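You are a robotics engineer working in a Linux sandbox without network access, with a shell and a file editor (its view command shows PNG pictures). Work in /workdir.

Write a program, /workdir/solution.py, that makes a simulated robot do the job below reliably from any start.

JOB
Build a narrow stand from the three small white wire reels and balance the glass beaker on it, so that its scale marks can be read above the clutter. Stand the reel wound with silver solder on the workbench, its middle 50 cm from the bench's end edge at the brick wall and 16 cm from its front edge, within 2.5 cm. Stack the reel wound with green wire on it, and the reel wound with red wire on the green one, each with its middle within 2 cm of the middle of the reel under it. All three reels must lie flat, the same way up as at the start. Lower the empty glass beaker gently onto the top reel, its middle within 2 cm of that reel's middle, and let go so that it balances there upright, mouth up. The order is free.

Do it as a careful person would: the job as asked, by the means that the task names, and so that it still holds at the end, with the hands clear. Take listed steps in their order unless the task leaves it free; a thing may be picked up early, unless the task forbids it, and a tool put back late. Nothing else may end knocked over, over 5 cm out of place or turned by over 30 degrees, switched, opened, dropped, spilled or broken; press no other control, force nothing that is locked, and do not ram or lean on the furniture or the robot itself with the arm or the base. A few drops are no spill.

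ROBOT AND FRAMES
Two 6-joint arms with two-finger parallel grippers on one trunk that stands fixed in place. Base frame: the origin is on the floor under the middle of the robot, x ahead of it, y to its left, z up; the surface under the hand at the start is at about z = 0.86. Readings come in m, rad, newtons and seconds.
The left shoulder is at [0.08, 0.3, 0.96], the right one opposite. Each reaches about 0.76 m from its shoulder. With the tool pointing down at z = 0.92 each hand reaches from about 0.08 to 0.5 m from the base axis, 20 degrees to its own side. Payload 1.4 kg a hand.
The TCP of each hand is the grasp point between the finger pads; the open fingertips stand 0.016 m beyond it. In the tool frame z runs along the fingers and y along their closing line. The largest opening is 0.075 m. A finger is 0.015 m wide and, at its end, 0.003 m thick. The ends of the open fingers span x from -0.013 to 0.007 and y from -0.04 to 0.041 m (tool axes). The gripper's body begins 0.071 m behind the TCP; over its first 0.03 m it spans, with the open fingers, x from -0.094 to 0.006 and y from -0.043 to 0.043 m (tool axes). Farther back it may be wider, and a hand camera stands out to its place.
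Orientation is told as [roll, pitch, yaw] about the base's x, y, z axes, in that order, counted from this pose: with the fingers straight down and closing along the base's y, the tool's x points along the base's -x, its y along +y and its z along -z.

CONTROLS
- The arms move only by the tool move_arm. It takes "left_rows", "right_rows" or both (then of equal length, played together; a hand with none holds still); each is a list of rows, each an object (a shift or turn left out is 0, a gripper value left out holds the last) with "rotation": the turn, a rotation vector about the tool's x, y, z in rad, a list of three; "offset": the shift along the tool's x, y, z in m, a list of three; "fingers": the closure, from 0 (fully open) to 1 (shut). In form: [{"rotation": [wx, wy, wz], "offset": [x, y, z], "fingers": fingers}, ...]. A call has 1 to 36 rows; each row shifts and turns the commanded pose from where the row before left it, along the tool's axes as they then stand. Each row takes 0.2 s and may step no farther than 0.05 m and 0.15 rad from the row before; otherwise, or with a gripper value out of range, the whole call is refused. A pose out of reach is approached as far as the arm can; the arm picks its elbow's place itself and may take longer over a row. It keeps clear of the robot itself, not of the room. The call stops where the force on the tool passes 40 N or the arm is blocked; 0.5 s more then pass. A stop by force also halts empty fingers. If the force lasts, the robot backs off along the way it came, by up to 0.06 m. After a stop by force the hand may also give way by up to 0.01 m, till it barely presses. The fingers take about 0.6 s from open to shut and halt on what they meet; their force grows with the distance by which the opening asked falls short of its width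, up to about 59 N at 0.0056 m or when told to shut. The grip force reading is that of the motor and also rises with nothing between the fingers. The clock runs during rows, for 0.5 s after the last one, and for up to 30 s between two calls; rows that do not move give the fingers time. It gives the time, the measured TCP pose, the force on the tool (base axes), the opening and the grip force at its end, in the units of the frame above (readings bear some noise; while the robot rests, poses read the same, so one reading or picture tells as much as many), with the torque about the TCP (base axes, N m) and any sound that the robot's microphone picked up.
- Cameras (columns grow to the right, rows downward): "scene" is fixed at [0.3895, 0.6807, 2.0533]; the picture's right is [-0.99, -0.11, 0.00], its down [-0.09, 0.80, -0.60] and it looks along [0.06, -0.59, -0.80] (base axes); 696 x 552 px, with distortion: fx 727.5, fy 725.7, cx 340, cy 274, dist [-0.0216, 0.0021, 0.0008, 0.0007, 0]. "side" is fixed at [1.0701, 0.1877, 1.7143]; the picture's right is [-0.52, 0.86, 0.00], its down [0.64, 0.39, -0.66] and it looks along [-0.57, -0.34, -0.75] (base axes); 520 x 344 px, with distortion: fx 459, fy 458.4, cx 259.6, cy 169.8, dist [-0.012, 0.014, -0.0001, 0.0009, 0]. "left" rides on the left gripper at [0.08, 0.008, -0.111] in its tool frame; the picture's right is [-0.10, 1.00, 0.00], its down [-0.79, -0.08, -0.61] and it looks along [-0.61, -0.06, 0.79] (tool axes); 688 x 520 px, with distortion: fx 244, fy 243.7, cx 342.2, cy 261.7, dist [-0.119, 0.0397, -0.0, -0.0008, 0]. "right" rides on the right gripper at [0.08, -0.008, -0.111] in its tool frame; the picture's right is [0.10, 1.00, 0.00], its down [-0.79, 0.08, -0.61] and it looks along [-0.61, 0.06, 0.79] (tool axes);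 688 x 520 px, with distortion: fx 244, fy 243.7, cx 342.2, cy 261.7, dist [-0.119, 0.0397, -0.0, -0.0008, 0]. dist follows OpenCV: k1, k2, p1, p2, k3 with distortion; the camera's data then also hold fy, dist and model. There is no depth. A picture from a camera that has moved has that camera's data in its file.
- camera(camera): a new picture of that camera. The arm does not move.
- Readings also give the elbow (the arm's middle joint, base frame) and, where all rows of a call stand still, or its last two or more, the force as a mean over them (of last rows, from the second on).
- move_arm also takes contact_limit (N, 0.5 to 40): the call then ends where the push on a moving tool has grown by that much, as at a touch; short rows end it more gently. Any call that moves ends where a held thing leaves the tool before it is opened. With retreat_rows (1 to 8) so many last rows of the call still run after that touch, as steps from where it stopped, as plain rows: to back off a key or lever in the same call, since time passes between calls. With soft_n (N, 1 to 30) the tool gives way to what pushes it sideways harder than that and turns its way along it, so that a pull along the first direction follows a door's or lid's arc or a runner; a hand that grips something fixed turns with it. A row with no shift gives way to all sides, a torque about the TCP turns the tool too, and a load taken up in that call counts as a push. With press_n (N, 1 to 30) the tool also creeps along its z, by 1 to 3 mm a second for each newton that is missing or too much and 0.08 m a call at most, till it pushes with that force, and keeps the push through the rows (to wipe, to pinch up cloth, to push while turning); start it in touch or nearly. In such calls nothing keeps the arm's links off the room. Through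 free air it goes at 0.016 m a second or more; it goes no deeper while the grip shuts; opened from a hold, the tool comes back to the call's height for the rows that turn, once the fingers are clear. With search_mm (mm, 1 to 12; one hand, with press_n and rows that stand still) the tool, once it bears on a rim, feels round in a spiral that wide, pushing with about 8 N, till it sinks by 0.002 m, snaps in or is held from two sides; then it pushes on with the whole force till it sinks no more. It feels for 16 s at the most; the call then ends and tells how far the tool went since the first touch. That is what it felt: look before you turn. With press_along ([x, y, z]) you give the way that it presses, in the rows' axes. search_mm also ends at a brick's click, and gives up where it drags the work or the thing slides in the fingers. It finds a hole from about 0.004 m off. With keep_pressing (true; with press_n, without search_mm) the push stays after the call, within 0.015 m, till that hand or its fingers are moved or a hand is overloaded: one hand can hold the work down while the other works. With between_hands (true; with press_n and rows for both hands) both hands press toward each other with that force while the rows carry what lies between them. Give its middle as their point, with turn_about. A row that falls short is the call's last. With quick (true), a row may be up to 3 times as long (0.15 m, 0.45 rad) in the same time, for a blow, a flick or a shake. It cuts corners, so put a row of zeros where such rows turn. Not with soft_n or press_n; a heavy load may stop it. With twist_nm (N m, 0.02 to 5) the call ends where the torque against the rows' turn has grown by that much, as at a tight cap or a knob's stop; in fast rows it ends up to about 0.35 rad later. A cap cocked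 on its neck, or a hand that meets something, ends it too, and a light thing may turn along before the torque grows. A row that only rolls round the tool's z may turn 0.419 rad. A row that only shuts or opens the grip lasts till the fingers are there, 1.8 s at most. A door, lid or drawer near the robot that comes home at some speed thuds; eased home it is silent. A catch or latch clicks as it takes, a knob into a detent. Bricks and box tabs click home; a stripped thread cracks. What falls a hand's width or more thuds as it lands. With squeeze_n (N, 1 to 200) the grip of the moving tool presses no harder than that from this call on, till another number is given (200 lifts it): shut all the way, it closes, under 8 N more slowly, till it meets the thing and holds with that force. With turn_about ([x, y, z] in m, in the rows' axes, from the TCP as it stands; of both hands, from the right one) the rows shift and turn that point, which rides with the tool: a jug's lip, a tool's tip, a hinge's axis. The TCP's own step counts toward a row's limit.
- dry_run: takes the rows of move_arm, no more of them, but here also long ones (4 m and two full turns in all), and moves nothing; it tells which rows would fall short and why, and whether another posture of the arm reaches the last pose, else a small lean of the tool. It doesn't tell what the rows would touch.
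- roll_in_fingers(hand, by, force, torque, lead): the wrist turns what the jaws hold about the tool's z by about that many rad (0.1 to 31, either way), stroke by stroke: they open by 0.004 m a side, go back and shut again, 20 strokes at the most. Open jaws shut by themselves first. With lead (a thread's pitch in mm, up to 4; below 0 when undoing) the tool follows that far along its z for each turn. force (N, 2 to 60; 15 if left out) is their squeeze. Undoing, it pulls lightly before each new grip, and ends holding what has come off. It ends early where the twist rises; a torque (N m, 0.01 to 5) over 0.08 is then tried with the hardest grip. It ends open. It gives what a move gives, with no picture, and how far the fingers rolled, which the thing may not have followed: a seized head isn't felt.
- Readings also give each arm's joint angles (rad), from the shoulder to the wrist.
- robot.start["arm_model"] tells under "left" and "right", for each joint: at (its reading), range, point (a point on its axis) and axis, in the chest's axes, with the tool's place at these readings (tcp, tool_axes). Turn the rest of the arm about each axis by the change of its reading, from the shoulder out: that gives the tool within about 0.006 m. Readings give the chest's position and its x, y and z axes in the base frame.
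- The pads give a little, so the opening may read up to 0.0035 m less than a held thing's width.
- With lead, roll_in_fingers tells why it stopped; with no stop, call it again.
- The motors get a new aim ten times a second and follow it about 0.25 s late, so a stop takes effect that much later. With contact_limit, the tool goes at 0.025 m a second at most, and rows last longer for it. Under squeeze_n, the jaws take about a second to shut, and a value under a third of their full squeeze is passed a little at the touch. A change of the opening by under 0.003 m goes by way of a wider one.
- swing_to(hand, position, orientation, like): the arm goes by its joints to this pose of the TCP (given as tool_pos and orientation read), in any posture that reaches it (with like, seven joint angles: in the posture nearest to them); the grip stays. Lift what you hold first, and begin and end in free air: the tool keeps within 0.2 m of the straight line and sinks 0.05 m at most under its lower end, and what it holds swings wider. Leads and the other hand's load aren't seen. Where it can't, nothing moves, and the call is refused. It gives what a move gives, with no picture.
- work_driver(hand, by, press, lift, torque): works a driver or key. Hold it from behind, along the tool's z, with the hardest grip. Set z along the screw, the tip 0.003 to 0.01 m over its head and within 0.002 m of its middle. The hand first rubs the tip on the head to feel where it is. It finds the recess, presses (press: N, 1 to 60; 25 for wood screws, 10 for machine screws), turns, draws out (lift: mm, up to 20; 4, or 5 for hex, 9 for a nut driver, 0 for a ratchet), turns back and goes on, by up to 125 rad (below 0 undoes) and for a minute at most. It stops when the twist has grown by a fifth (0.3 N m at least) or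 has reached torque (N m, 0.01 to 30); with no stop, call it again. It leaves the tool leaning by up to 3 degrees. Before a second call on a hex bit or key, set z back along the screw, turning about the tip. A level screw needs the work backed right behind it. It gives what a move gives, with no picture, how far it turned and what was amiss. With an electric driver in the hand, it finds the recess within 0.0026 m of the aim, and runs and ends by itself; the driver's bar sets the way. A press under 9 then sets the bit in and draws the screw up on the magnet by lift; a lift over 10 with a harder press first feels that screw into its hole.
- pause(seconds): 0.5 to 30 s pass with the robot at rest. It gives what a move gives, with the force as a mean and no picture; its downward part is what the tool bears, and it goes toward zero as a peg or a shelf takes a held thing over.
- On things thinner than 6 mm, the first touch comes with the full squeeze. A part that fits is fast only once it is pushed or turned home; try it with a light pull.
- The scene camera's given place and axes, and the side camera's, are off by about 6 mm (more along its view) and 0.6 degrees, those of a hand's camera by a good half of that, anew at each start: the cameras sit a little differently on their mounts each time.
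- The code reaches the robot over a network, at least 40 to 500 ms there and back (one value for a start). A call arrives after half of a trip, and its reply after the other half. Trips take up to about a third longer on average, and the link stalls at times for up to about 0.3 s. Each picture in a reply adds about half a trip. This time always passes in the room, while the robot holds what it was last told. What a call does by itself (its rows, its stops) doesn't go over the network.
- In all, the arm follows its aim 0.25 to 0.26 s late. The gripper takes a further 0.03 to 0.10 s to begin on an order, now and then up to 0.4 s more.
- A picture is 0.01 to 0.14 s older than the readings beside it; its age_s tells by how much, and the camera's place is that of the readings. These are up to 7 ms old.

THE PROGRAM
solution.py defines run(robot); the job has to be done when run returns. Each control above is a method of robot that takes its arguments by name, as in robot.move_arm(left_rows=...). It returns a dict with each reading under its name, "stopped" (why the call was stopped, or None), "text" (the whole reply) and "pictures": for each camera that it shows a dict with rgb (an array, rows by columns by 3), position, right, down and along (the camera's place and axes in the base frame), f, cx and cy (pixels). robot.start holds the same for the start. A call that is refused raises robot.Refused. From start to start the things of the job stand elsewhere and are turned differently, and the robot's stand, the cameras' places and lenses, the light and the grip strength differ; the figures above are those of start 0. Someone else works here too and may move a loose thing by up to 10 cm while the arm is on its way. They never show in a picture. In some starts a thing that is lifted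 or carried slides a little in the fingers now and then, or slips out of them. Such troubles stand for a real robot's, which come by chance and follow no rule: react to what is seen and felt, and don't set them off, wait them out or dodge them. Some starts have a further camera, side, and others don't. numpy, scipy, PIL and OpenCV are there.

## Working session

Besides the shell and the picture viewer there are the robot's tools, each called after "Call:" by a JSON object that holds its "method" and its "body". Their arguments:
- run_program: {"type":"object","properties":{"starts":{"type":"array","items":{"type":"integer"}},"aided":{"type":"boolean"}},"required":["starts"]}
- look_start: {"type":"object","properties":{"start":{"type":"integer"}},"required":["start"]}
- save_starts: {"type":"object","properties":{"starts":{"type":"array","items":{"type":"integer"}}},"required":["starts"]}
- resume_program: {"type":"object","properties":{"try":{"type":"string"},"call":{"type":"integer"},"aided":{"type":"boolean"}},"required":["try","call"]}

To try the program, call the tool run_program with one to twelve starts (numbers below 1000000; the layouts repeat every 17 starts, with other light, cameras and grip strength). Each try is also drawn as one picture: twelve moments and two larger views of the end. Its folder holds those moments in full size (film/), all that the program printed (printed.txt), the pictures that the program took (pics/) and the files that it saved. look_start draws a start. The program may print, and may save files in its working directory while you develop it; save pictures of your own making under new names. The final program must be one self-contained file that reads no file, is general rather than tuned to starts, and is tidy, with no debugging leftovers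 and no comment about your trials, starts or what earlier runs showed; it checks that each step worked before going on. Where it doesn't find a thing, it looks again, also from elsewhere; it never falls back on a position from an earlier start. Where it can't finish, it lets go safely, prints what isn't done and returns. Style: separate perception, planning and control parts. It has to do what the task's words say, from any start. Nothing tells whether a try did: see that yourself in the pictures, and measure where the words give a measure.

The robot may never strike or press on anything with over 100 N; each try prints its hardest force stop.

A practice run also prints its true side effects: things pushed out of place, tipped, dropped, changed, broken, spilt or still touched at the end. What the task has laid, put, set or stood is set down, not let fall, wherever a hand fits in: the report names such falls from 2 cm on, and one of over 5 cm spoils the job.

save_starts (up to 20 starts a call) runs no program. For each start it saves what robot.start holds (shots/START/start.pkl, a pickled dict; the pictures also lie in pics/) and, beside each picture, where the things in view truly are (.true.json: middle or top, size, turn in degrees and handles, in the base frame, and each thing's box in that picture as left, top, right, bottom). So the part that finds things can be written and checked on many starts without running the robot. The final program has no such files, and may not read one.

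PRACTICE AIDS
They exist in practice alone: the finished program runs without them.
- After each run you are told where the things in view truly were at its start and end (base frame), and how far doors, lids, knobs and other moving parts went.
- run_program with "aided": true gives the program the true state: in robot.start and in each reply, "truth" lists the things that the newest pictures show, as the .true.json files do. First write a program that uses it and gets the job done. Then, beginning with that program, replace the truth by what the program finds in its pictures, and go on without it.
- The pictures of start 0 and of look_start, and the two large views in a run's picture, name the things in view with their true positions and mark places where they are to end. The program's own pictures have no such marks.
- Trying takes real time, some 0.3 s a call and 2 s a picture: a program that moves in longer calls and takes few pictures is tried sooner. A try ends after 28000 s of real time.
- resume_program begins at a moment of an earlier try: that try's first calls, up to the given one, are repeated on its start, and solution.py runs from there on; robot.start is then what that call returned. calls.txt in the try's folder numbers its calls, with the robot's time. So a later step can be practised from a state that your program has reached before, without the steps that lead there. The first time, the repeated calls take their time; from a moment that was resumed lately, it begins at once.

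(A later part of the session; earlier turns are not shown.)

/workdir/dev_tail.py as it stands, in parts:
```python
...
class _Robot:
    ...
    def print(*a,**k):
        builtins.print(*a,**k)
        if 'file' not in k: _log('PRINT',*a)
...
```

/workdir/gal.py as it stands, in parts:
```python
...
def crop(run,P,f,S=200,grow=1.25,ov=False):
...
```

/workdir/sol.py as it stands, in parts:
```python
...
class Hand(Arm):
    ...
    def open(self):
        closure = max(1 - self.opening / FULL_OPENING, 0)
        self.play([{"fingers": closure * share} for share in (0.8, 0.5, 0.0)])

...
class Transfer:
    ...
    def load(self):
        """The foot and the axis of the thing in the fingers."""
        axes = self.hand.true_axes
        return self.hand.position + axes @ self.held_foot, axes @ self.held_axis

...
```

```bash
cd /workdir && cat src/30_arm.py src/31_hand.py src/32_transfer.py
```

```text
# --------------------------------------------------------------------------------------------
# Control
# --------------------------------------------------------------------------------------------

MOST_ROWS = 36
FREE_STEP, CAREFUL_STEP, FINE_STEP, TOUCH_STEP, TURN_STEP = 0.04, 0.02, 0.006, 0.0025, 0.1
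MOST_LEAD, MOST_LEAD_TURN = np.array([0.02, 0.02, 0.055]), 0.09
BEYOND_FRICTION = np.array([22.0, 18.0, 10.0])  # newtons along the base's axes
CRUISE_HEIGHT = 0.18


def turn_vector(rotation):
    return Rotation.from_matrix(rotation).as_rotvec()


class Arm:
    """A soft arm, steered so that its readings, not just its commands, get to a pose."""

    def __init__(self, robot, side):
        self.robot, self.side = robot, side
        self.position = self.axes = self.opening = self.force = None
        self.read(robot.start)
        self.aim, self.aim_axes = self.position, self.axes

    def read(self, reply):
        self.position = np.array(reply[f"{self.side}_tool_pos"])
        attitude = Rotation.from_euler("xyz", reply[f"{self.side}_orientation"])
        self.axes = attitude.as_matrix() @ TOOL_DOWN
        self.opening = reply[f"{self.side}_gripper_width"]
        self.force = np.array(reply[f"{self.side}_contact_force"])

    def play(self, rows, **options):
        """Run rows and come to rest; fail where the arm is stopped or falls short."""
        rows = rows + [{"offset": [0.0, 0.0, 0.0]}]
        for first in range(0, len(rows), MOST_ROWS):
            options[f"{self.side}_rows"] = rows[first:first + MOST_ROWS]
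            try:
                reply = self.robot.move_arm(**options)
                self.read(reply)
                trouble = "out of reach" if "out of reach" in reply["text"] else reply["stopped"]
            except self.robot.Refused as refusal:
                trouble = f"refused, {refusal}"
            if trouble:
                self.aim, self.aim_axes = self.position, self.axes
                raise Failure(f"the {self.side} arm did not finish a move ({trouble})")

    def rows_to(self, aim, aim_axes, step):
        """Rows that take the commanded pose straight to a new one."""
        shift, rotation = aim - self.aim, turn_vector(self.aim_axes.T @ aim_axes)
        count = int(max(np.linalg.norm(shift) / step, np.linalg.norm(rotation) / TURN_STEP)) + 1
        rows = [{"offset": (shift / count @ self.aim_axes @ turn(rotation * k / count)).tolist(),
                 "rotation": (rotation / count).tolist()} for k in range(count)]
        self.aim, self.aim_axes = aim, aim_axes
        return rows

    def follow(self, poses, step=CAREFUL_STEP):
        """Go through poses, the command keeping the lead that it has on the readings."""
        lead = np.clip(self.aim - self.position, -MOST_LEAD, MOST_LEAD)
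        lead_turn = turn_vector(self.aim_axes @ self.axes.T).clip(-MOST_LEAD_TURN, MOST_LEAD_TURN)
        self.play([row for position, axes in poses
                   for row in self.rows_to(position + lead, turn(lead_turn) @ axes, step)])

    def settle(self, poses, within, step=CAREFUL_STEP, lift=0.0):
        """Go through poses, aiming high by a lift, then correct till the last one is reached.

        Corrections go down only a little at a time, since the arm drops when its friction lets go.
        """
        target, axes = poses[-1]

        def miss():
            return np.linalg.norm(target - self.position)

        self.follow([(position + lift * UP, turned) for position, turned in poses], step)
        for _ in range(8):
            before = miss()
            if before < within:
                return
            held_back = max(self.position[2] - target[2] - 0.6 * step, 0)
            self.follow([(target + held_back * UP, axes)], min(step, CAREFUL_STEP))
            if miss() > 0.7 * before and np.any(np.abs(self.force) > BEYOND_FRICTION):
                self.play(self.rows_to(self.position, self.axes, CAREFUL_STEP))
                raise Failure(f"the {self.side} hand met something")
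        if miss() > within + 0.01:
            raise Failure(f"the {self.side} hand did not get where it was sent")

    def travel(self, position, heading, lean):
        """Take the empty hand up, across over everything, and down to a pose in free air."""
        cruise = max(BENCH_Z + CRUISE_HEIGHT, position[2])
        if self.position[2] < cruise - 0.03:
            heading_now = np.arctan2(-self.axes[0, 1], self.axes[1, 1])
            lean_now = np.arccos(-self.axes[2, 2].clip(-1, 1))
            self.settle([easy_pose(self.side, flat(self.position) + z * UP, heading_now, lean_now)
                         for z in np.linspace(self.position[2], cruise, 4)[1:]], 0.02, FREE_STEP)
        self.settle([easy_pose(self.side, place, heading, lean, back_cost=1.0)
                     for place in (flat(position) + cruise * UP, position)], 0.015, FREE_STEP)

    def park(self):
        place = on_bench(ARM_BASES[self.side] + [0.24, 0, 0], CRUISE_HEIGHT + 0.01)
        if np.linalg.norm(place - self.position) > 0.03:
            self.travel(place, 0.0, np.radians(35))

    def sink_to(self, place, axes):
        """Sink in small steps till the readings stop following; return how far the command went on.

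        Friction also holds the readings back, so a halt above the expected place must last longer.
        """
        lowest, push = self.position[2], 0.0
        for _ in range(50):
            self.follow([(flat(place) + (self.position[2] - TOUCH_STEP) * UP, axes)])
            sunk = max(lowest - self.position[2], 0.0)
            lowest, push = lowest - sunk, max(push + TOUCH_STEP - 2.5 * sunk, 0.0)
            if lowest < place[2] - 0.018:
                break
            if push > 0.006 + np.clip(4 * (self.position[2] - place[2]), 0, 0.026):
                return push
        raise Failure(f"the {self.side} hand found nothing to set its load on")

    def touch_down(self, gap):
        """Set the load on what lies a gap below it and ease the push, without lifting it again."""
        place, axes = self.position - gap * UP, self.axes
        push = self.sink_to(place, axes)
        place[2], eased = self.position[2], self.aim + 0.6 * push * UP
        rest = (eased, self.aim_axes) if eased[2] > place[2] else (self.position, self.axes)
        self.play(self.rows_to(*rest, TOUCH_STEP / 2))
        if self.position[2] > place[2] + 0.0015:
            self.sink_to(place, axes)


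LIFTS = (-0.015, 0.0, 0.015)
LOOK_BACK, LOOK_HEIGHT, LOOK_LEAN = 0.085, 0.17, np.radians(42)
FULL_OPENING, SQUEEZE = 0.075, 35


class Hand(Arm):
    """An arm that sees.

    It learns where its camera sits (`lens`), how its tool is tilted against the readings (`twist`)
    and by how much its readings differ from the fixed cameras' map (`offset`).
    """

    def __init__(self, robot, side):
        super().__init__(robot, side)
        view = View(robot.start["pictures"][side])
        self.mount = (view.origin - self.position) @ self.axes
        self.mount_axes = self.axes.T @ view.axes
        self.lens, self.twist, self.offset = self.mount, np.eye(3), np.zeros(3)

    @property
    def true_axes(self):
        return self.axes @ self.twist

    def look(self):
        """A new picture, with the camera's pose corrected by what has been learnt."""
        view = View(self.robot.camera(camera=self.side)["pictures"][self.side])
        self.axes = view.axes @ self.mount_axes.T
        self.position = view.origin - self.axes @ self.mount
        view.origin = self.position + self.true_axes @ self.lens
        view.axes = self.true_axes @ self.mount_axes
        return view

    def learn_lens(self):
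        """Look at the open fingertips against the white bench till both stand out."""
        greys = []
        for out, share in ((0.35, 0.9), (0.38, 0.6), (0.42, 0.3), (0.4, 1.0), (0.32, 0.5)):
            place = on_bench([out, share * ARM_BASES[self.side][1]], CRUISE_HEIGHT - 0.02)
            self.travel(place, heading_of(self.side, place), np.radians(10))
            view = self.look()
            greys.append(view.grey)
            shift = lens_shift(view, np.max(greys, axis=0), self.position, self.true_axes)
            if shift is not None and len(greys) > 1:
                self.lens = self.lens + shift
                return

    def level_by(self, view, sighting):
        """Take a standing thing's axis for the true vertical; return its foot, so corrected."""
        righting = turn(np.cross(sighting.axis, UP))
        self.twist = self.axes.T @ righting @ self.true_axes
        view.correct((righting - np.eye(3)) @ (view.origin - self.position), righting)
        return self.position + righting @ (sighting.foot - self.position)

    def unrolled(self, position, axes):
        """The pose to ask for so that the fingers truly close along a level line."""
        ahead = unit(np.cross(axes[:, 1], UP))
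        return position, turn(-(axes @ turn_vector(self.twist) @ ahead) * ahead) @ axes

    def find(self, view, thing, foot, spread):
        """The foot of a thing that stands somewhere around a place, or None."""
        for _, sighting in find_thing(view, thing, foot + scatter(spread, LIFTS), STANDING):
            if sighting.match >= thing.good_match:
                return self.level_by(view, sighting)
        return None

    def locate(self, view, thing, foot, spread, plain=True):
        """The foot of a thing that stands close to where it is expected, or None."""
        shifts = sight_shifts(view, foot, spread)
        sighting = fit_outline(view, thing, foot, UP, STANDING, shifts, plain)
        if sighting.match < thing.good_match or not is_sighted(view, thing, sighting):
            return None
        return self.level_by(view, sighting)

    def track(self, view, thing, foot):
        """The foot of a thing that should not have moved since the last look."""
        sighting = fit_outline(view, thing, foot, UP, STANDING, sight_shifts(view, foot, 0.012))
        if sighting.match >= 0.88 * thing.good_match:
            seen = self.level_by(view, sighting)
            if np.linalg.norm(seen - foot) < 0.02:
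                return seen
        raise Failure(f"the {thing.name} is no longer where it was")

    def see_stack(self, place, things, skew):
        """The feet of as many of the things as stand on each other at a place of the map."""
        view = self.look_over(place + 0.05 * (BEAKER in things) * UP, skew)
        reels, feet = [thing for thing in things if thing.is_reel], []
        for count in range(len(reels), 0, -1):
            feet = feet or self.see_reels(view, reels[:count], place + self.offset)
        if len(reels) == len(feet) < len(things):
            beaker = level_sighting(view, BEAKER, feet[-1] + REEL_HEIGHT * UP)
            feet += [] if beaker is None else [beaker]
        return feet

    def see_reels(self, view, reels, base):
        """The feet of a pile of reels, read from its top down; none if that top isn't up there."""
        expected = base + (len(reels) - 1) * REEL_HEIGHT * UP
        feet = [self.locate(view, reels[-1], expected, 0.035)]
        if feet[0] is None or apart(feet[0], expected) > 0.05:
            return []
        for reel in reels[-2::-1]:
            below = feet[0] - REEL_HEIGHT * UP
            seen = level_sighting(view, reel, below)
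            if seen is None and abs(feet[-1][2] - expected[2]) > 0.4 * REEL_HEIGHT:
                return []
            feet.insert(0, below if seen is None else seen)
        return feet

    def look_over(self, place, skew=0.0):
        """A view of a place of the map from above and behind."""
        heading = heading_of(self.side, place, skew)
        self.travel(place + LOOK_HEIGHT * UP + self.offset - LOOK_BACK * forward(heading),
                    heading, LOOK_LEAN)
        return self.look()

    def open(self):
        closure = max(1 - self.opening / FULL_OPENING, 0)
        self.play([{"fingers": closure * share} for share in (0.8, 0.5, 0.0)])

    def shut(self):
        self.play([{"fingers": 1.0}], squeeze_n=SQUEEZE)


SLIDES = scatter(0.009, np.arange(-0.036, 0.006, 0.0015))
HOVER_GAP = 0.014
TOUCH_DRIFT = 0.002  # how far the soft arm gives outward as its load comes to bear


class Transfer:
    """One carry, from the first look at the thing till the open hand is clear of it."""

    def __init__(self, hand, carry, support=None, support_foot=None):
        """`support_foot` is where this hand has seen the reel that the thing is to stand on."""
        self.hand, self.carry, self.support, self.support_foot = hand, carry, support, support_foot
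        self.grasp, self.thing = carry.grasp, carry.grasp.thing
        self.skew = carry.way[0].skew
        self.gripped_foot = self.held_foot = self.held_axis = None
        self.stops_made, self.trail = [], []
        self.last_place, self.most_sag = carry.start, 0.0

    def run(self):
        foot = self.first_look()
        try:
            self.take(self.close_in(foot))
            self.convey()
            self.lower_to(self.line_up() if self.support else self.as_read(self.carry.end)[2])
        except Failure:
            self.put_back()
            raise
        finally:
            self.withdraw()

    def as_read(self, place):
        """A place of the map in the hand's readings, true to what it saw at the way's two ends."""
        start, end, first = self.carry.start, self.carry.end, self.hand.offset
        if self.support is None:
            return place + first
        last = self.support_foot + self.support.height * UP - end
        last[2] = max(last[2], first[2] - 0.004)
        share = apart(place, start) / max(apart(place, start) + apart(place, end), 1e-6)
        return place + (1 - share) * first + share * last

    def first_look(self):
        hand, start = self.hand, self.carry.start
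        view, expected = hand.look_over(on_bench(start), self.skew), start + hand.offset
        foot = hand.locate(view, self.thing, expected, 0.03)
        if foot is None or apart(foot, expected) > 0.028:
            raise Failure(f"the {self.thing.name} is not where it was")
        return foot

    def stop_pose(self, foot, stop):
        position, axes = self.grasp.pose(foot, self.skew, *stop)
        if stop == self.grasp.approach[0]:
            heading = heading_of(self.hand.side, foot, self.skew)
            position, axes = easy_pose(self.hand.side, position, heading, self.grasp.lean)
        return self.hand.unrolled(position, axes)

    def close_in(self, foot):
        """Bring the open fingers round the thing, looking at it anew at each stop."""
        hand = self.hand
        for stop in self.grasp.approach:
            slack = np.array([0.003, 0.003 if self.thing.is_reel else 0.0015, 0.003])
            slack += 0.01 if not self.stops_made else [0.003, 0, 0.003] if any(stop) else 0
            self.stops_made.append(stop)
            for leniency in np.linspace(1, 2, 6):
                hand.settle([self.stop_pose(foot, stop)], slack.max())
                foot = hand.track(hand.look(), self.thing, foot)
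                position, axes = self.stop_pose(foot, stop)
                miss = [np.cross(axes[:, 1], UP), axes[:, 1], UP] @ (position - hand.position)
                if np.all(np.abs(miss) < leniency * slack):
                    break
            else:
                raise Failure(f"the fingers did not line up with the {self.thing.name}")
        hand.offset = foot - self.carry.start
        return foot

    def take(self, foot):
        """Grip the thing and see how it sits in the fingers."""
        hand = self.hand
        hand.shut()
        if not self.holding():
            raise Failure(f"the fingers missed the {self.thing.name}")
        view = hand.look()
        sighting = fit_outline(view, self.thing, foot, UP, STANDING, scatter(0.006, step=0.001))
        self.note_load(sighting if sighting.match >= LEAST_MATCH else Sighting(foot, UP, 0.0))
        self.gripped_foot = self.held_foot

    def holding(self):
        return -0.008 < self.hand.opening - 2 * self.thing.radius < 0.006

    def note_load(self, sighting):
        self.held_foot = (sighting.foot - self.hand.position) @ self.hand.true_axes
        self.held_axis = sighting.axis @ self.hand.true_axes

    def load(self):
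        """The foot and the axis of the thing in the fingers."""
        axes = self.hand.true_axes
        return self.hand.position + axes @ self.held_foot, axes @ self.held_axis

    def holding_pose(self, foot, axes):
        """The pose with given axes in which the load's foot is at a place."""
        return foot - axes @ self.hand.twist @ self.held_foot, axes

    def check_load(self, view):
        """See how the thing sits in the fingers now."""
        if not self.holding():
            raise Failure(f"the {self.thing.name} slipped out of the fingers")
        plain = self.thing.is_reel
        unmoved = snap_outline(view, self.thing, *self.load(), FROZEN, plain)
        slid = fit_outline(view, self.thing, *self.load(), HELD, SLIDES, plain)
        sighting = slid if slid.match > unmoved.match + 0.15 else unmoved
        if sighting.match < 0.8 * LEAST_MATCH:
            raise Failure(f"the {self.thing.name} is not seen in the fingers")
        self.note_load(sighting)

    def steer(self, poses, within, step):
        """Move the load, allowing for the sag that friction hides now and may let loose."""
        sag = self.hand.aim[2] - self.hand.position[2]
        self.most_sag = max(self.most_sag, sag)
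        self.hand.settle(poses, within, step, lift=np.clip(self.most_sag - sag - 0.005, 0, 0.016))

    def move_along(self, leg):
        poses = []
        for point in leg:
            _, axes = self.hand.unrolled(*self.grasp.pose(point.place, point.skew))
            poses.append(self.holding_pose(self.as_read(point.place), axes))
        self.skew = leg[-1].skew
        self.steer(poses, 0.006, CAREFUL_STEP)

    def convey(self):
        """Carry the thing leg by leg; give up where it has slid too far to be carried on safely."""
        for leg in legs_of(self.carry.way):
            self.trail += leg
            self.move_along(leg)
            self.check_load(self.hand.look())
            slide = np.linalg.norm(self.held_foot - self.gripped_foot)
            nearly_there = apart(leg[-1].place, self.carry.end) <= 0.06
            if slide > 0.005 + 0.12 * self.thing.height and not nearly_there:
                raise Failure(f"the {self.thing.name} slid in the fingers")

    def check_support(self, view, may_be_cut_off):
        """See where the reel below stands, unless the picture's border cuts it off."""
        foot = self.hand.locate(view, self.support, self.support_foot, 0.02, plain=False)
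        front = self.support_foot + REEL_RADIUS * unit(flat(view.origin - self.support_foot))
        if foot is not None:
            self.support_foot = foot
        elif view.shows(view.project(front)) or not may_be_cut_off:
            raise Failure(f"the {self.support.name} is not where it was put")

    def line_up(self):
        """Hold the thing upright and centred just over its support; return the support's top."""
        hand = self.hand
        for looks_left in range(5, -1, -1):
            view = hand.look()
            self.check_support(view, may_be_cut_off=looks_left < 5)
            self.check_load(view)
            foot, axis = self.load()
            target = (self.support_foot + (REEL_HEIGHT + HOVER_GAP) * UP
                      - TOUCH_DRIFT * forward(heading_of(hand.side, foot)))
            if not looks_left or apart(foot, target) < 0.003 and abs(foot[2] - target[2]) < 0.006:
                break
            axes = turn(np.cross(axis, UP)) @ hand.axes
            if axis[2] > np.cos(0.04) or np.isinf(span(hand.side, hand.position, axes)):
                axes = hand.axes
            self.steer([self.holding_pose(target, axes)], 0.004, FINE_STEP)
        if apart(foot, target) > 0.008:
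            raise Failure(f"the {self.thing.name} did not line up with the {self.support.name}")
        return target[2] - HOVER_GAP

    def lower_to(self, height):
        self.hand.touch_down(self.load()[0][2] - height)

    def put_back(self):
        """Set a thing that is still held down at the last haven that it passed."""
        if not self.trail or not self.holding():
            return
        with suppress(Failure):
            self.check_load(self.hand.look())
        havens = [number for number, point in enumerate(self.trail) if point.haven]
        back = self.trail[havens[-1]:][::-1]
        for leg in legs_of(back) if len(back) > 1 else []:
            with suppress(Failure):
                self.move_along(leg)
        self.lower_to(self.as_read(back[-1].place)[2] - CARRY_GAP)

    def withdraw(self):
        """Open the fingers and leave by the way in."""
        hand, (*stops, here) = self.hand, self.stops_made
        if self.trail:
            self.last_place = on_bench(hand.position - hand.offset)
        hand.open()
        foot = 2 * hand.position - self.grasp.pose(hand.position, self.skew, *here)[0]
        if len(stops) > 1:
            places = [self.stop_pose(foot, stop)[0] for stop in reversed(stops[1:])]
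            hand.settle([(place, hand.axes) for place in places], 0.012)
        if stops:
            hand.follow([self.stop_pose(foot, stops[0])])
```

```bash
cd /workdir && cat src/40_job.py; cat build.sh
```

```text
# --------------------------------------------------------------------------------------------
# Job
# --------------------------------------------------------------------------------------------

SEARCH_PLACES = on_bench(mesh(np.array([0.46, 0.62]), np.arange(-0.4, 0.36, 0.15))).reshape(-1, 3)
MOST_CARRIES = 20
NEAT, STACK_LIMIT, GOAL_LIMIT = 0.01, 0.016, 0.02


def crookedness(feet):
    """The largest level step between things that stand on each other."""
    return max(map(apart, feet, feet[1:]), default=0.0)


class Job:
    """Keeps the map of the four things and works toward the finished stack."""

    def __init__(self, robot):
        self.hands = {side: Hand(robot, side) for side in ARM_BASES}
        self.cameras = [FixedCamera(robot, name) for name in ("scene", "side")
                        if name in robot.start["pictures"]]
        self.feet, self.stack = {}, []
        self.placings = Counter()
        self.goal = self.surroundings = None

    def do(self):
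        self.survey()
        for _ in range(MOST_CARRIES):
            if not self.unfinished():
                return
            self.attempt(*self.next_carry())
        if self.unfinished():
            raise Failure("too many carries went wrong")

    def park(self):
        for hand in self.hands.values():
            hand.park()

    def overview(self):
        self.park()
        for camera in self.cameras:
            camera.refresh()

    def use(self, side):
        """A hand, with the other one out of its way."""
        for hand in self.hands.values():
            if hand.side != side:
                hand.park()
        return self.hands[side]

    def survey(self):
        """Find the things, the goal and the clutter."""
        self.overview()
        for side in self.hands:
            self.use(side).learn_lens()
        sighted = {thing: self.search(thing) for thing in (GREEN, SOLDER, RED, BEAKER)}
        self.overview()
        for camera in self.cameras:
            camera.register({thing: on_bench(foot) for thing, (_, foot) in sighted.items()})
        for thing in reversed(STACK):
            self.note(thing, *sighted[thing])
        benches = [camera.bench for camera in self.cameras if camera.bench]
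        if not benches:
            raise Failure("the bench's edges were not found")
        self.goal = np.mean([bench.goal for bench in benches
                             if apart(bench.goal, benches[0].goal) < 0.03], axis=0)
        clutter = np.all([camera.clutter(self.feet) for camera in self.cameras], axis=0)
        vice = np.any([camera.vice() for camera in self.cameras], axis=0)
        self.surroundings = Surroundings(benches[0], clutter, vice)

    def search(self, thing, last_hand=None):
        """The hand that finds a thing on the bench, and the foot that it sees.

        It looks where the fixed cameras suspect the thing and where it last was, then everywhere.
        """
        hints = sorted((pair for camera in self.cameras for pair in camera.candidates(thing)),
                       key=lambda pair: -pair[0])
        hints = [sighting.foot for _, sighting in hints[:4]]
        last = [on_bench(self.feet[thing])] if thing in self.feet else []
        tried = []
        for place in hints[:1] + last + hints[1:] + list(SEARCH_PLACES):
            if any(apart(place, other) < 0.04 for other in tried):
                continue
            tried.append(place)
            side = "left" if place[1] > 0 else "right"
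            hand = self.use(last_hand.side if last_hand and apart(place, last[0]) < 0.05 else side)
            foot = hand.find(hand.look_over(place), thing, place + hand.offset, 0.12)
            if foot is not None and apart(foot, place + hand.offset) > 0.045:
                place = on_bench(foot - hand.offset)
                foot = hand.find(hand.look_over(place), thing, place + hand.offset, 0.045)
            if foot is not None:
                hand.offset[2] = foot[2] - BENCH_Z
                return hand, foot
        raise Failure(f"the {thing.name} was not found standing on the bench")

    def spot(self, thing, place, spread):
        """Where the fixed cameras see a thing near a place, or None."""
        spots = [camera.spot(thing, place, spread) for camera in self.cameras]
        spots = [spot for spot in spots if spot is not None]
        if not spots:
            return None
        nearest = min(spots, key=lambda spot: apart(spot, place))
        return np.mean([spot for spot in spots if apart(spot, nearest) < 0.02], axis=0)

    def note(self, thing, hand, foot):
        """Enter a thing that a hand has seen on the bench into the map."""
        guess = on_bench(foot - hand.offset)
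        spot = self.spot(thing, guess, 0.03)
        self.feet[thing] = guess if spot is None else on_bench(spot)
        hand.offset = foot - self.feet[thing]

    def inspect_stack(self, hand):
        """See which of the stacked things are still there and how they stand; return their feet.

        What seems missing or crooked is looked at from both sides as well.
        """
        if not self.stack:
            return []
        base, looks = self.feet[SOLDER], []
        for skew in (0.0, 0.35, -0.35):
            looks.append(hand.see_stack(base, self.stack, skew))
            if len(looks[-1]) == len(self.stack) and crookedness(looks[-1]) < NEAT:
                break
        seen = min(looks, key=lambda feet: (-len(feet), crookedness(feet)))
        self.stack = self.stack[:len(seen)]
        for thing, foot in zip(self.stack, seen):
            self.feet[thing] = base + foot - seen[0]
        return seen

    def review(self, hand, doubtful):
        """Bring the map up to date from the fixed cameras, and by a hand where they fail."""
        self.overview()
        if self.stack and self.stack[-1].is_reel:
            top = self.stack[-1]
            spot = self.spot(top, self.feet[top], 0.03)
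            shift = 0 if spot is None else flat(spot - self.feet[top])
            self.feet.update({thing: self.feet[thing] + shift for thing in self.stack})
        for thing in STACK[len(self.stack):]:
            place = on_bench(self.feet[thing])
            spot = None if thing in doubtful else self.spot(thing, place, 0.015)
            if spot is None:
                self.note(thing, *self.search(thing, hand if thing in doubtful else None))
            else:
                self.feet[thing] = on_bench(spot)

    def confirm_beaker(self):
        """Let the fixed cameras tell whether the beaker stands on the top reel."""
        self.overview()
        if RED not in self.stack or self.spot(BEAKER, self.place_of(BEAKER)[0], 0.02) is None:
            raise Failure("the beaker is not seen on the stack")
        self.stack.append(BEAKER)

    def place_of(self, thing):
        """Where a thing belongs, and the reel under it."""
        if thing is SOLDER:
            return self.goal, None
        support = STACK[STACK.index(thing) - 1]
        return self.feet[support] + support.height * UP, support

    def unfinished(self):
        """The things from the lowest one on that is not in its place."""
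        for level, thing in enumerate(self.stack):
            worth_redoing = thing is self.stack[-1] and thing.is_reel and self.placings[thing] < 3
            limit = NEAT if worth_redoing else GOAL_LIMIT if thing is SOLDER else STACK_LIMIT
            if apart(self.feet[thing], self.place_of(thing)[0]) > limit:
                return STACK[level:]
        return STACK[len(self.stack):]

    def next_carry(self):
        """The next carry, and whether it ends in the thing's place."""
        thing = self.unfinished()[0]
        end = self.place_of(thing)[0]
        self.surroundings.offsets = {side: hand.offset for side, hand in self.hands.items()}
        if thing in self.stack[:-1]:
            carry = plan_aside(self.surroundings, self.feet, self.stack[-1])
        else:
            carry = plan_carry(self.surroundings, self.feet, thing, end, self.unfinished()[1:])
        if np.isinf(carry.cost):
            raise Failure(f"no hand can bring the {thing.name} to its place")
        return carry, carry.end is end

    def attempt(self, carry, final):
        """Do a carry and see what came of it."""
        hand, thing = self.use(carry.grasp.side), carry.grasp.thing
        support, support_foot = self.place_of(thing)[1] if final else None, None
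        if support:
            seen = self.inspect_stack(hand)
            if support not in self.stack:
                print(f"Looking again: the {support.name} is not where it was put.")
                self.review(hand, [support])
                return
            support_foot = seen[STACK.index(support)]
        transfer, doubtful = Transfer(hand, carry, support, support_foot), []
        try:
            transfer.run()
            self.placings[thing] += final
        except Failure as failure:
            print(f"Looking again: {failure}.")
            self.surroundings.setbacks.append(carry)
            doubtful.append(thing)
        self.feet[thing] = transfer.last_place if doubtful else carry.end
        self.stack = [other for other in self.stack if other is not thing]
        is_next = thing is STACK[len(self.stack)]
        if is_next and apart(self.feet[thing], self.place_of(thing)[0]) < 0.05:
            self.stack.append(thing)
        topped = BEAKER in self.stack
        if thing in self.stack or doubtful and transfer.trail:
            self.inspect_stack(hand)
        if topped and BEAKER not in self.stack:
            self.confirm_beaker()
        self.review(hand, doubtful)


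def run(robot):
    job = Job(robot)
    try:
        job.do()
        print("Done: the three reels are stacked and the beaker stands on them.")
    except (Failure, robot.Refused) as failure:
        names = ", ".join(thing.name for thing in job.unfinished())
        print(f"Stopped: {failure}. Not in place: {names or 'nothing, as last seen'}.")
        for hand in job.hands.values():
            try:
                hand.park()
            except Failure as stuck:
                print(f"Not parked: {stuck}.")
#!/bin/bash
cd /workdir; cat src/[0-9]*.py > sol.py; [ "$1" = run ] && cat sol.py dev_tail.py > solution.py; [ "$1" = final ] && cp sol.py solution.py; true
```

```bash
cd /workdir && python3 -c "
from PIL import Image
import json
d='runs/021_start2009/pics/'
names=['151_scene','169_right','177_right','184_right','186_scene','189_left','196_left','204_left','211_left']
W,H=600,460
im=Image.new('RGB',(W*3,H*3))
for i,n in enumerate(names):
    im.paste(Image.open(d+n+'.png').resize((W,H)),((i%3)*W,(i//3)*H))
    j=json.load(open(d+n+'.json')); print(n,j.get('position'))
im.save('/tmp/slip.png')
"; sed -n 148,162p runs/021_start2009/calls.txt
```

```text
151_scene [0.8325, 0.5081, 1.661]
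169_right [0.4271, -0.0415, 0.9198]
177_right [0.4395, -0.0897, 0.9367]
184_right [0.3479, -0.2124, 1.0628]
186_scene [0.8325, 0.5081, 1.661]
189_left [0.3855, 0.1867, 1.062]
196_left [0.4661, 0.1605, 0.9479]
204_left [0.4692, 0.1581, 0.9134]
211_left [0.4558, 0.111, 0.937]
148 196.7 s camera
149 199.2 s move_arm
150 200.2 s move_arm
151 201.2 s move_arm
152 201.3 s camera
153 203.8 s move_arm
154 205.6 s move_arm
155 206.8 s move_arm
156 208.2 s move_arm
157 210.1 s move_arm
158 210.2 s camera
159 212.8 s move_arm
160 212.9 s camera
161 213.1 s camera
162 218.5 s move_arm
```

View /tmp/slip.png

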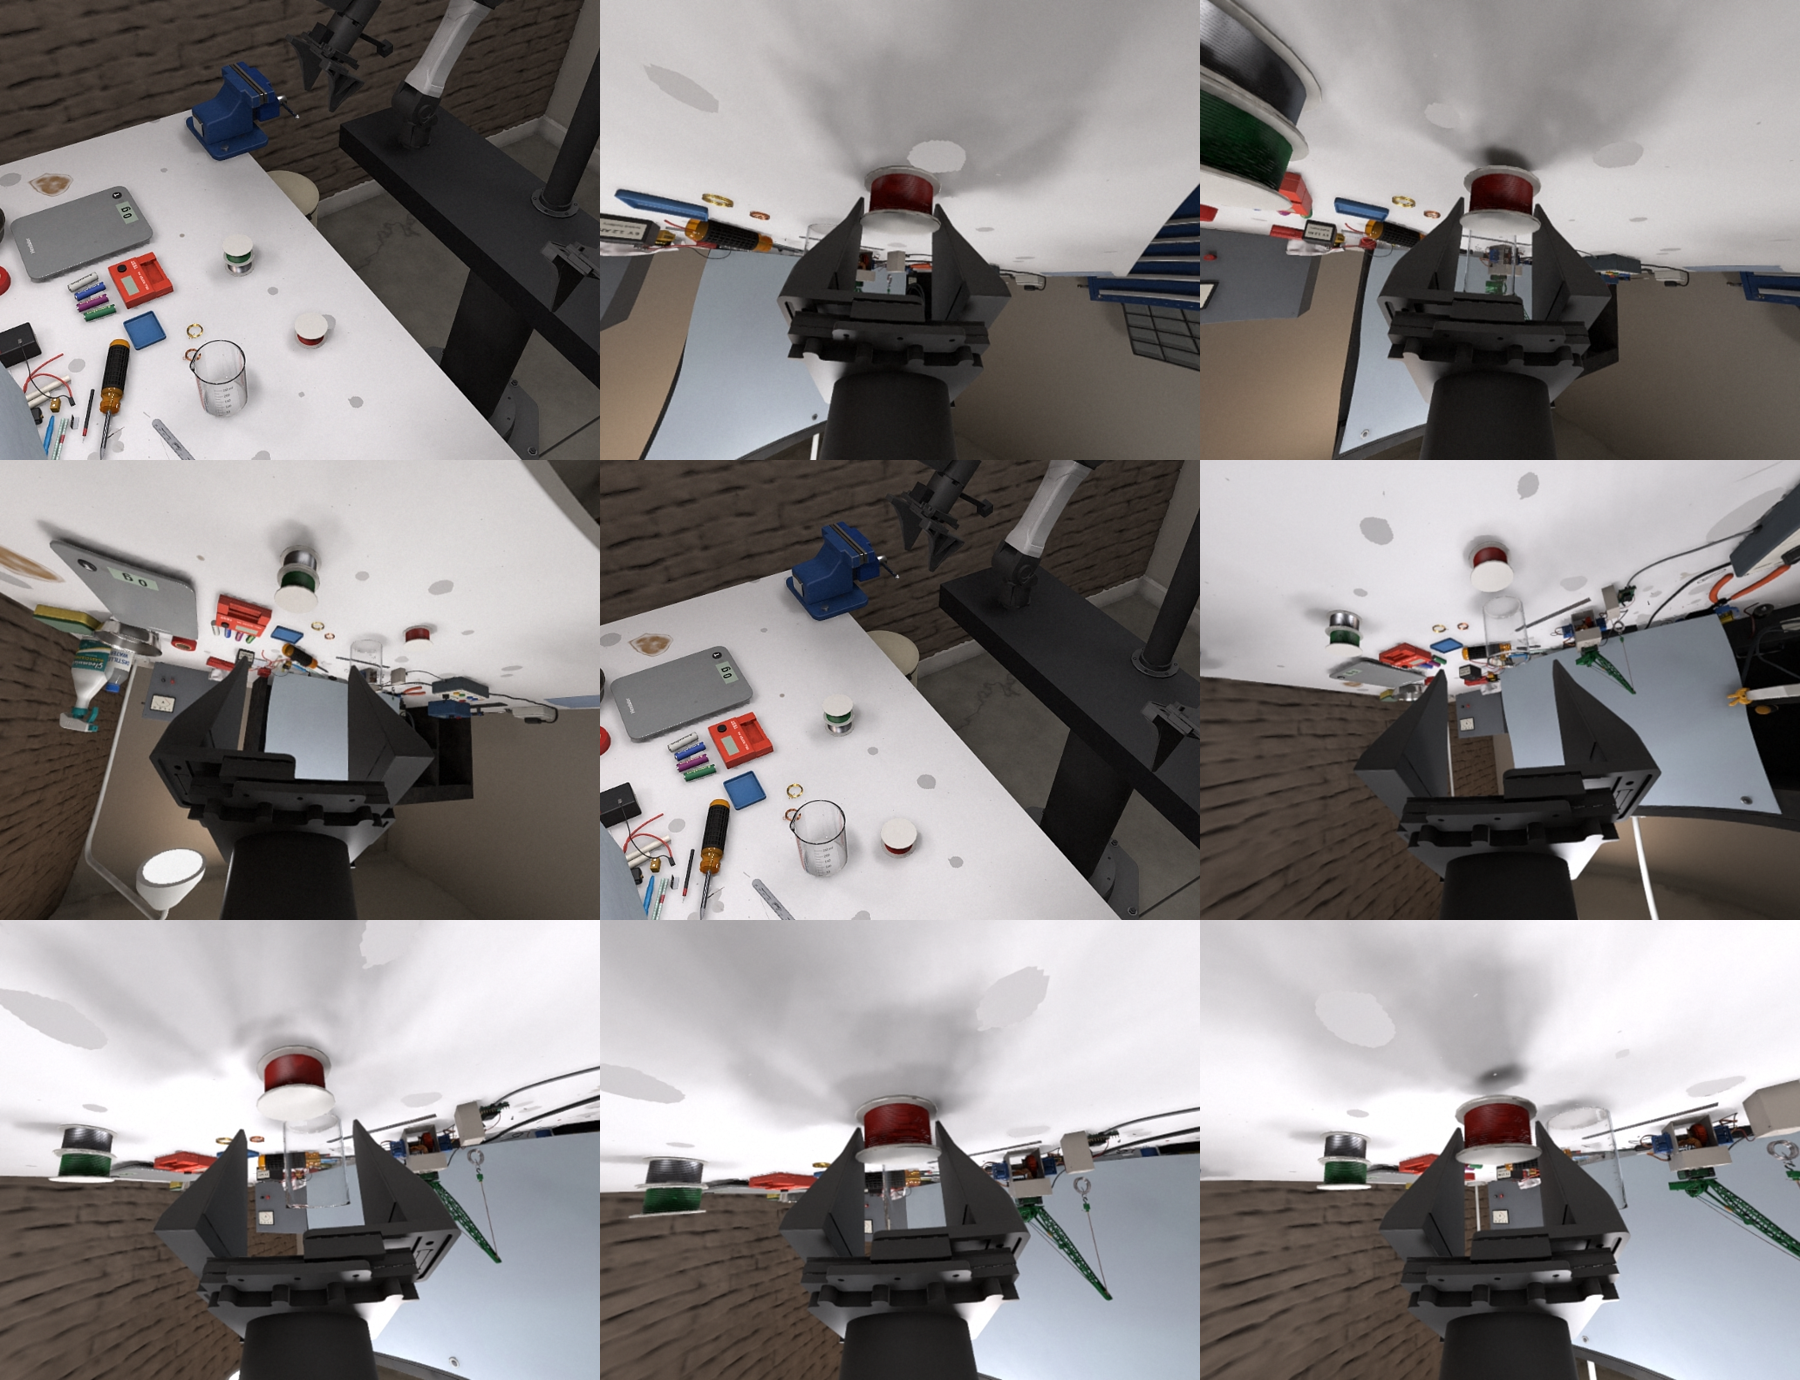

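```bash
cd /workdir && python3 -c "
from PIL import Image, ImageOps
import numpy as np
d='runs/021_start2009/pics/'
names=['164_right','169_right','173_right','202_left','204_left','208_left']
im=Image.new('RGB',(600*3,600*2))
for i,n in enumerate(names):
    a=np.asarray(Image.open(d+n+'.png').convert('RGB')).astype(float)
    red=(a[...,0]-a[...,1]>25)&(a[...,1]<50); red[:,:280]=0; red[:,420:]=0; red[270:]=0
    y,x=np.argwhere(red).mean(0)
    c=Image.open(d+n+'.png').convert('RGB').crop((int(x)-60,int(y)-55,int(x)+60,int(y)+65)).resize((600,600),Image.LANCZOS)
    im.paste(c,((i%3)*600,(i//3)*600))
im.save('/tmp/faces.png')
"; grep -l "left the tool" runs/*/printed.txt; grep -h "Looking again" runs/*/printed.txt | sed 's/row [0-9]*//' | sort | uniq -c | sort -rn; ls runs | wc -l
```

```text
runs/013_start108/printed.txt
runs/021_start2009/printed.txt
     20 Looking again: the beaker is no longer where it was.
      8 Looking again: the solder reel is no longer where it was.
      7 Looking again: the green reel is no longer where it was.
      6 Looking again: the red reel is no longer where it was.
      5 Looking again: the red reel is not where it was put.
      4 Looking again: the right hand did not get where it was sent.
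      3 Looking again: the beaker slid in the fingers.
      2 Looking again: the solder reel slid in the fingers.
      2 Looking again: the right arm did not finish a move (out of reach).
      2 Looking again: the beaker is not where it was.
      1 Looking again: the right hand found nothing to set its load on.
      1 Looking again: the right arm was stopped (stopped in  (right hand): the force on the tool passed its limit at 43 N (the readings are from after the stop); the commanded pose is now the measured one).
      1 Looking again: the right arm is at the end of its reach.
      1 Looking again: the right arm did not finish a move (stopped in  (right hand): the held thing left the tool; the commanded pose is now the measured one).
      1 Looking again: the left arm was stopped (stopped in  (left hand): the held thing left the tool; the commanded pose is now the measured one).
      1 Looking again: the green reel slid in the fingers.
      1 Looking again: the green reel is not where it was put.
      1 Looking again: the fingers did not line up with the beaker.
85
```

View /tmp/faces.png

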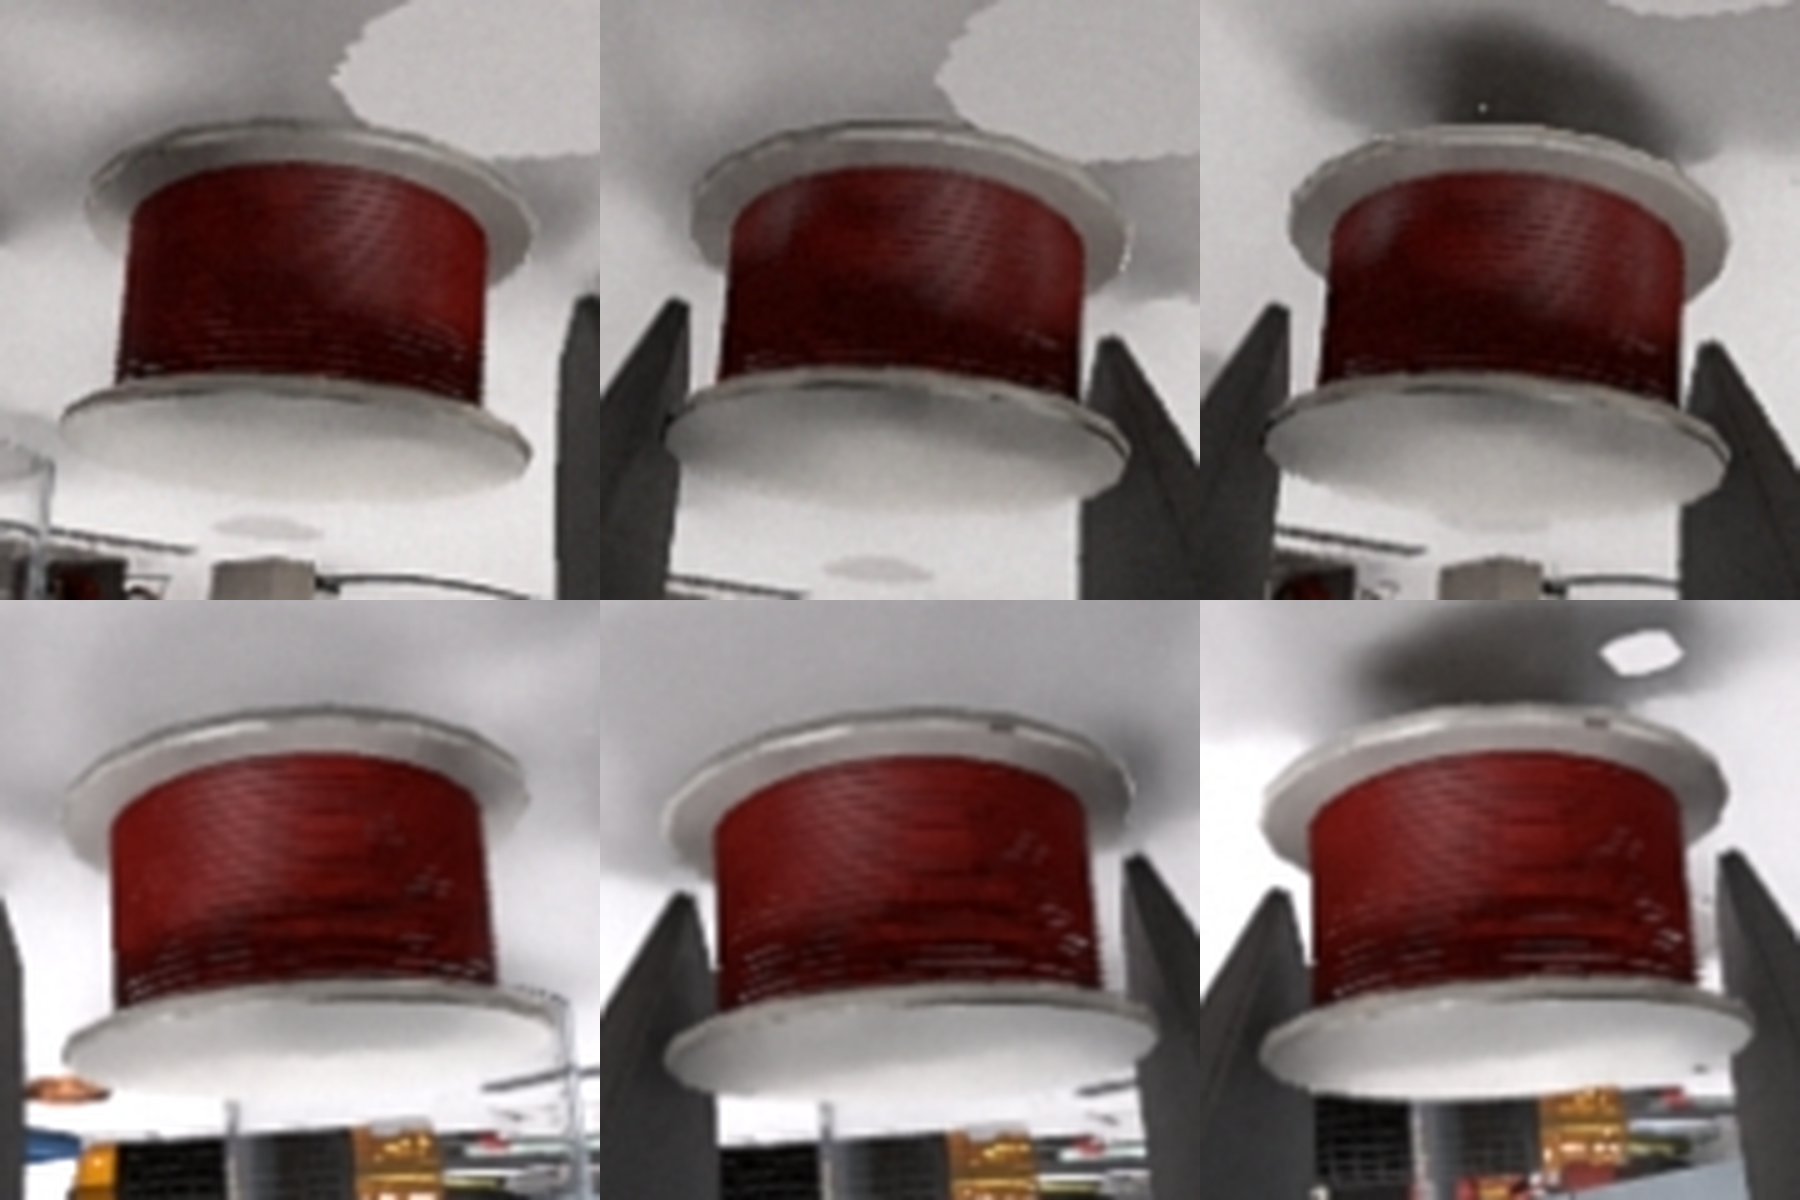

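```bash
cd /workdir && cat dev_tail.py; cat lg.sh; cat sm.sh; ls runs | tr '\n' ' '; grep -n "SQUEEZE" runs/*/solution.py | grep "=" | grep -v squeeze_n | sed 's/_start[0-9]*//' | sort | uniq -c
```

```text
# ---- development only: logging against truth ----
import time as _time, pickle as _pickle, traceback as _tb
_N={SOLDER:'solder reel',GREEN:'green wire reel',RED:'red wire reel',BEAKER:'lab beaker'}
_S={'n':0,'t':0,'truth':{},'fits':[],'depth':0}
_f=None
def _log(*a):
    print(f"[{_S['n']} {_S['t']:.0f}]",*a,file=_f,flush=True)
def _mm(v): return np.round(np.asarray(v)*1000,1).tolist()
def _deg(v): return np.round(np.degrees(v),1).tolist()
class _Robot:
    def __init__(s,r): s.r=r; s.start=r.start; s.Refused=r.Refused; s.note(r.start)
    def note(s,r):
        if _S['n']>900 or _time.time()-_S.setdefault('t0',_time.time())>2400: raise RuntimeError('dev cap')
        _S['t']=r.get('time',_S['t'])
        for t in r.get('truth') or []:
            if 'centre' in t: _S['truth'][t['name']]=t
    def camera(s,**k):
        r=s.r.camera(**k); _S['n']+=1; s.note(r); _S['cam']=k['camera']; _S['pic']=_S['n']; return r
    def move_arm(s,**k):
        r=s.r.move_arm(**k); _S['n']+=1; s.note(r); _S['last']=r
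        if r['stopped'] or 'sound' in r['text'].lower() or 'heard' in r['text'].lower(): _log('REPLY',r['stopped'],[l for l in r['text'].splitlines() if not l.startswith(('left_','right_','chest','time'))])
        return r
def _true(th):
    t=_S['truth'].get(_N[th])
    return None if t is None else (np.array([*t['centre'][:2],t['foot_top_z'][0]]),t['tilt'])
def _wrap(owner,name,after=None,before=None):
    f=getattr(owner,name) if owner else globals()[name]
    def g(*a,**k):
        if before: before(*a,**k)
        r=f(*a,**k)
        if after: after(r,*a,**k)
        return r
    if owner: setattr(owner,name,g)
    else: globals()[name]=g
def _fit(r,view,th,foot,axis,loose,shifts=None,plain=True):
    if view.focal[0]>300: return
    covered=not plain
    t=_true(th)
    _S['fits'].append((_S['pic'],_S['cam'],view.origin,view.axes,th.name,foot,axis,loose,covered,r.foot,r.axis,r.match,t))
    _log('   fit',th.name[:3],'m%.2f'%r.match,'d',_mm(r.foot-foot),'ax',_deg(r.axis[:2]),*(('err',_mm(r.foot-t[0]),'z',_mm(t[0][2]-BENCH_Z),'tilt',t[1]) if t else ()),'H'*(loose is HELD)+'F'*(loose is FROZEN)+'L'*(loose is LEVEL))
def _play(r,s,rows,**k):
    _log('  mv',s.side[0],len(rows),_mm(s.position),'lead',_mm(s.aim-s.position),_deg(turn_vector(s.aim_axes@s.axes.T)),'F',_S['last'][s.side+'_contact_force'],'w',_mm(s.opening))
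def _plan(c,*a):
    _log('PLAN',c.grasp.thing.name,c.grasp.side,_deg(c.grasp.lean),_deg([c.way[0].skew,c.way[-1].skew]),_mm(c.start),_mm(c.end),'%.2f'%c.cost)
_wrap(None,'fit_outline',_fit); _wrap(Arm,'play',_play); _wrap(Job,'next_carry',lambda r,s:_plan(r[0]))
_wrap(None,'lens_shift',lambda r,*a:_log('   lens',None if r is None else _mm(r)))
_wrap(Hand,'level_by',lambda r,s,*a:_log('   twist',s.side[0],_deg(turn_vector(s.twist)),'foot',_mm(r)))
for _c in (Transfer,Job,Arm):
    for _n in ('close_in','take','convey','line_up','put_back','withdraw','touch_down','overview','search','inspect_stack','review'):
        if _n in vars(_c): _wrap(_c,_n,before=lambda s,*a,_n=_n,**k:_log('>'+_n,*[x.name for x in a if isinstance(x,Thing)]))
def _held(r,view,th,foot,axis,loose,plain=True,*a):
    if loose is FROZEN: _fit(r,view,th,foot,axis,loose,None,plain)
_wrap(None,'snap_outline',_held)
def _map(r,s,*a):
    _log('MAP',len(s.stack),[(th.name[:3],_mm((f-_true(th)[0])[:2]) if _true(th) else _mm(f)) for th,f in s.feet.items()],'off',[_mm(h.offset) for h in s.hands.values()],'miss',[_mm(apart(s.feet[t],s.place_of(t)[0])) for t in s.stack],'true',[_mm((_true(t)[0]-_true(b)[0])[:2]) for b,t in zip(s.stack,s.stack[1:]) if _true(t)])
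_wrap(Job,'review',_map); _wrap(Job,'survey',_map)
_wrap(FixedCamera,'spot',lambda r,s,th,*a:r is None and _log('   nospot',s.name,th.name))
def _goal():
    for t in _S['start'].get('truth') or []:
        if t['name']=='workbench right end': return np.array(t.get('top',t.get('centre')))[:2]+[-.03,.17]
_wrap(Job,'survey',lambda r,s:_log('GOAL',_mm(s.goal),[_mm(c.bench.goal[:2]) for c in s.cameras if c.bench],'true',_goal()))
_run=run
_DROP_SIDE=False
def run(robot):
    global _f,print
    import builtins
    _f=open('log.txt','w'); _S['start']=robot.start; t0=_time.process_time()
    def print(*a,**k):
        builtins.print(*a,**k)
        if 'file' not in k: _log('PRINT',*a)
    r=_Robot(robot)
    if _DROP_SIDE: r.start=dict(r.start,pictures={k:v for k,v in r.start['pictures'].items() if k!='side'})
    try: _run(r)
    except Exception: _log(_tb.format_exc()); builtins.print(_tb.format_exc()[-600:])
    builtins.print('calls',_S['n'],'time',_S['t'],'cpu %.0f'%(_time.process_time()-t0))
    _pickle.dump(_S['fits'],open('fits.pkl','wb'))
#!/bin/bash
# lg.sh run first last [extra grep -v]
grep -v "twist" runs/$1/log.txt | awk -v a=$2 -v b=$3 '{n=substr($1,2)+0} n>=a && n<=b' | sed -e 's/, /,/g' -e 's/\.0\([],]\)/\1/g' | cut -c1-150
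#!/bin/bash
for r in "$@"; do echo "== $r"; grep -E "PLAN|PRINT|REPLY|Traceback" $r/log.txt | sed -e 's/, /,/g' -e 's/\.[0-9]\([],]\)/\1/g' | cut -c1-130; grep MAP $r/log.txt | tail -1 | sed -e 's/, /,/g'; done
003_start0 004_start0 005_start13 005_start2 005_start3 005_start7 005_start9 007_start7 008_start7 009_start1 009_start10 009_start12 009_start15 009_start4 009_start6 010_start12 010_start16 010_start3 010_start6 011_start0 011_start16 011_start2 011_start3 011_start5 011_start6 012_start11 012_start13 012_start14 012_start23 012_start8 012_start9 013_start100 013_start101 013_start102 013_start103 013_start104 013_start105 013_start106 013_start107 013_start108 013_start109 014_start108 015_start108 016_start108 017_start100 017_start102 017_start108 017_start110 017_start111 017_start112 017_start113 017_start114 017_start115 017_start116 018_start117 018_start118 018_start119 018_start120 018_start121 018_start122 018_start123 018_start124 019_start125 019_start126 019_start127 019_start128 019_start129 019_start130 019_start131 019_start132 019_start133 020_start108 020_start125 020_start127 020_start132 021_start2000 021_start2001 021_start2002 021_start2003 021_start2004 021_start2005 021_start2006 021_start2007 021_start2008 021_start2009       1 runs/007/solution.py:963:SQUEEZE = 35
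      1 runs/008/solution.py:975:SQUEEZE = 35
      6 runs/009/solution.py:979:SQUEEZE = 35
      4 runs/010/solution.py:1000:FULL_OPENING, SQUEEZE = 0.075, 35
      6 runs/011/solution.py:1064:FULL_OPENING, SQUEEZE = 0.075, 35
      6 runs/012/solution.py:1071:FULL_OPENING, SQUEEZE = 0.075, 35
     10 runs/013/solution.py:1095:FULL_OPENING, SQUEEZE = 0.075, 35
      1 runs/014/solution.py:1095:FULL_OPENING, SQUEEZE = 0.075, 35
      1 runs/015/solution.py:1095:FULL_OPENING, SQUEEZE = 0.075, 35
      1 runs/016/solution.py:1095:FULL_OPENING, SQUEEZE = 0.075, 35
     10 runs/017/solution.py:1107:FULL_OPENING, SQUEEZE = 0.075, 35
      8 runs/018/solution.py:1113:FULL_OPENING, SQUEEZE = 0.075, 35
      9 runs/019/solution.py:1149:FULL_OPENING, SQUEEZE = 0.075, 35
      4 runs/020/solution.py:1162:FULL_OPENING, SQUEEZE = 0.075, 35
     10 runs/021/solution.py:1162:FULL_OPENING, SQUEEZE = 0.075, 35
```

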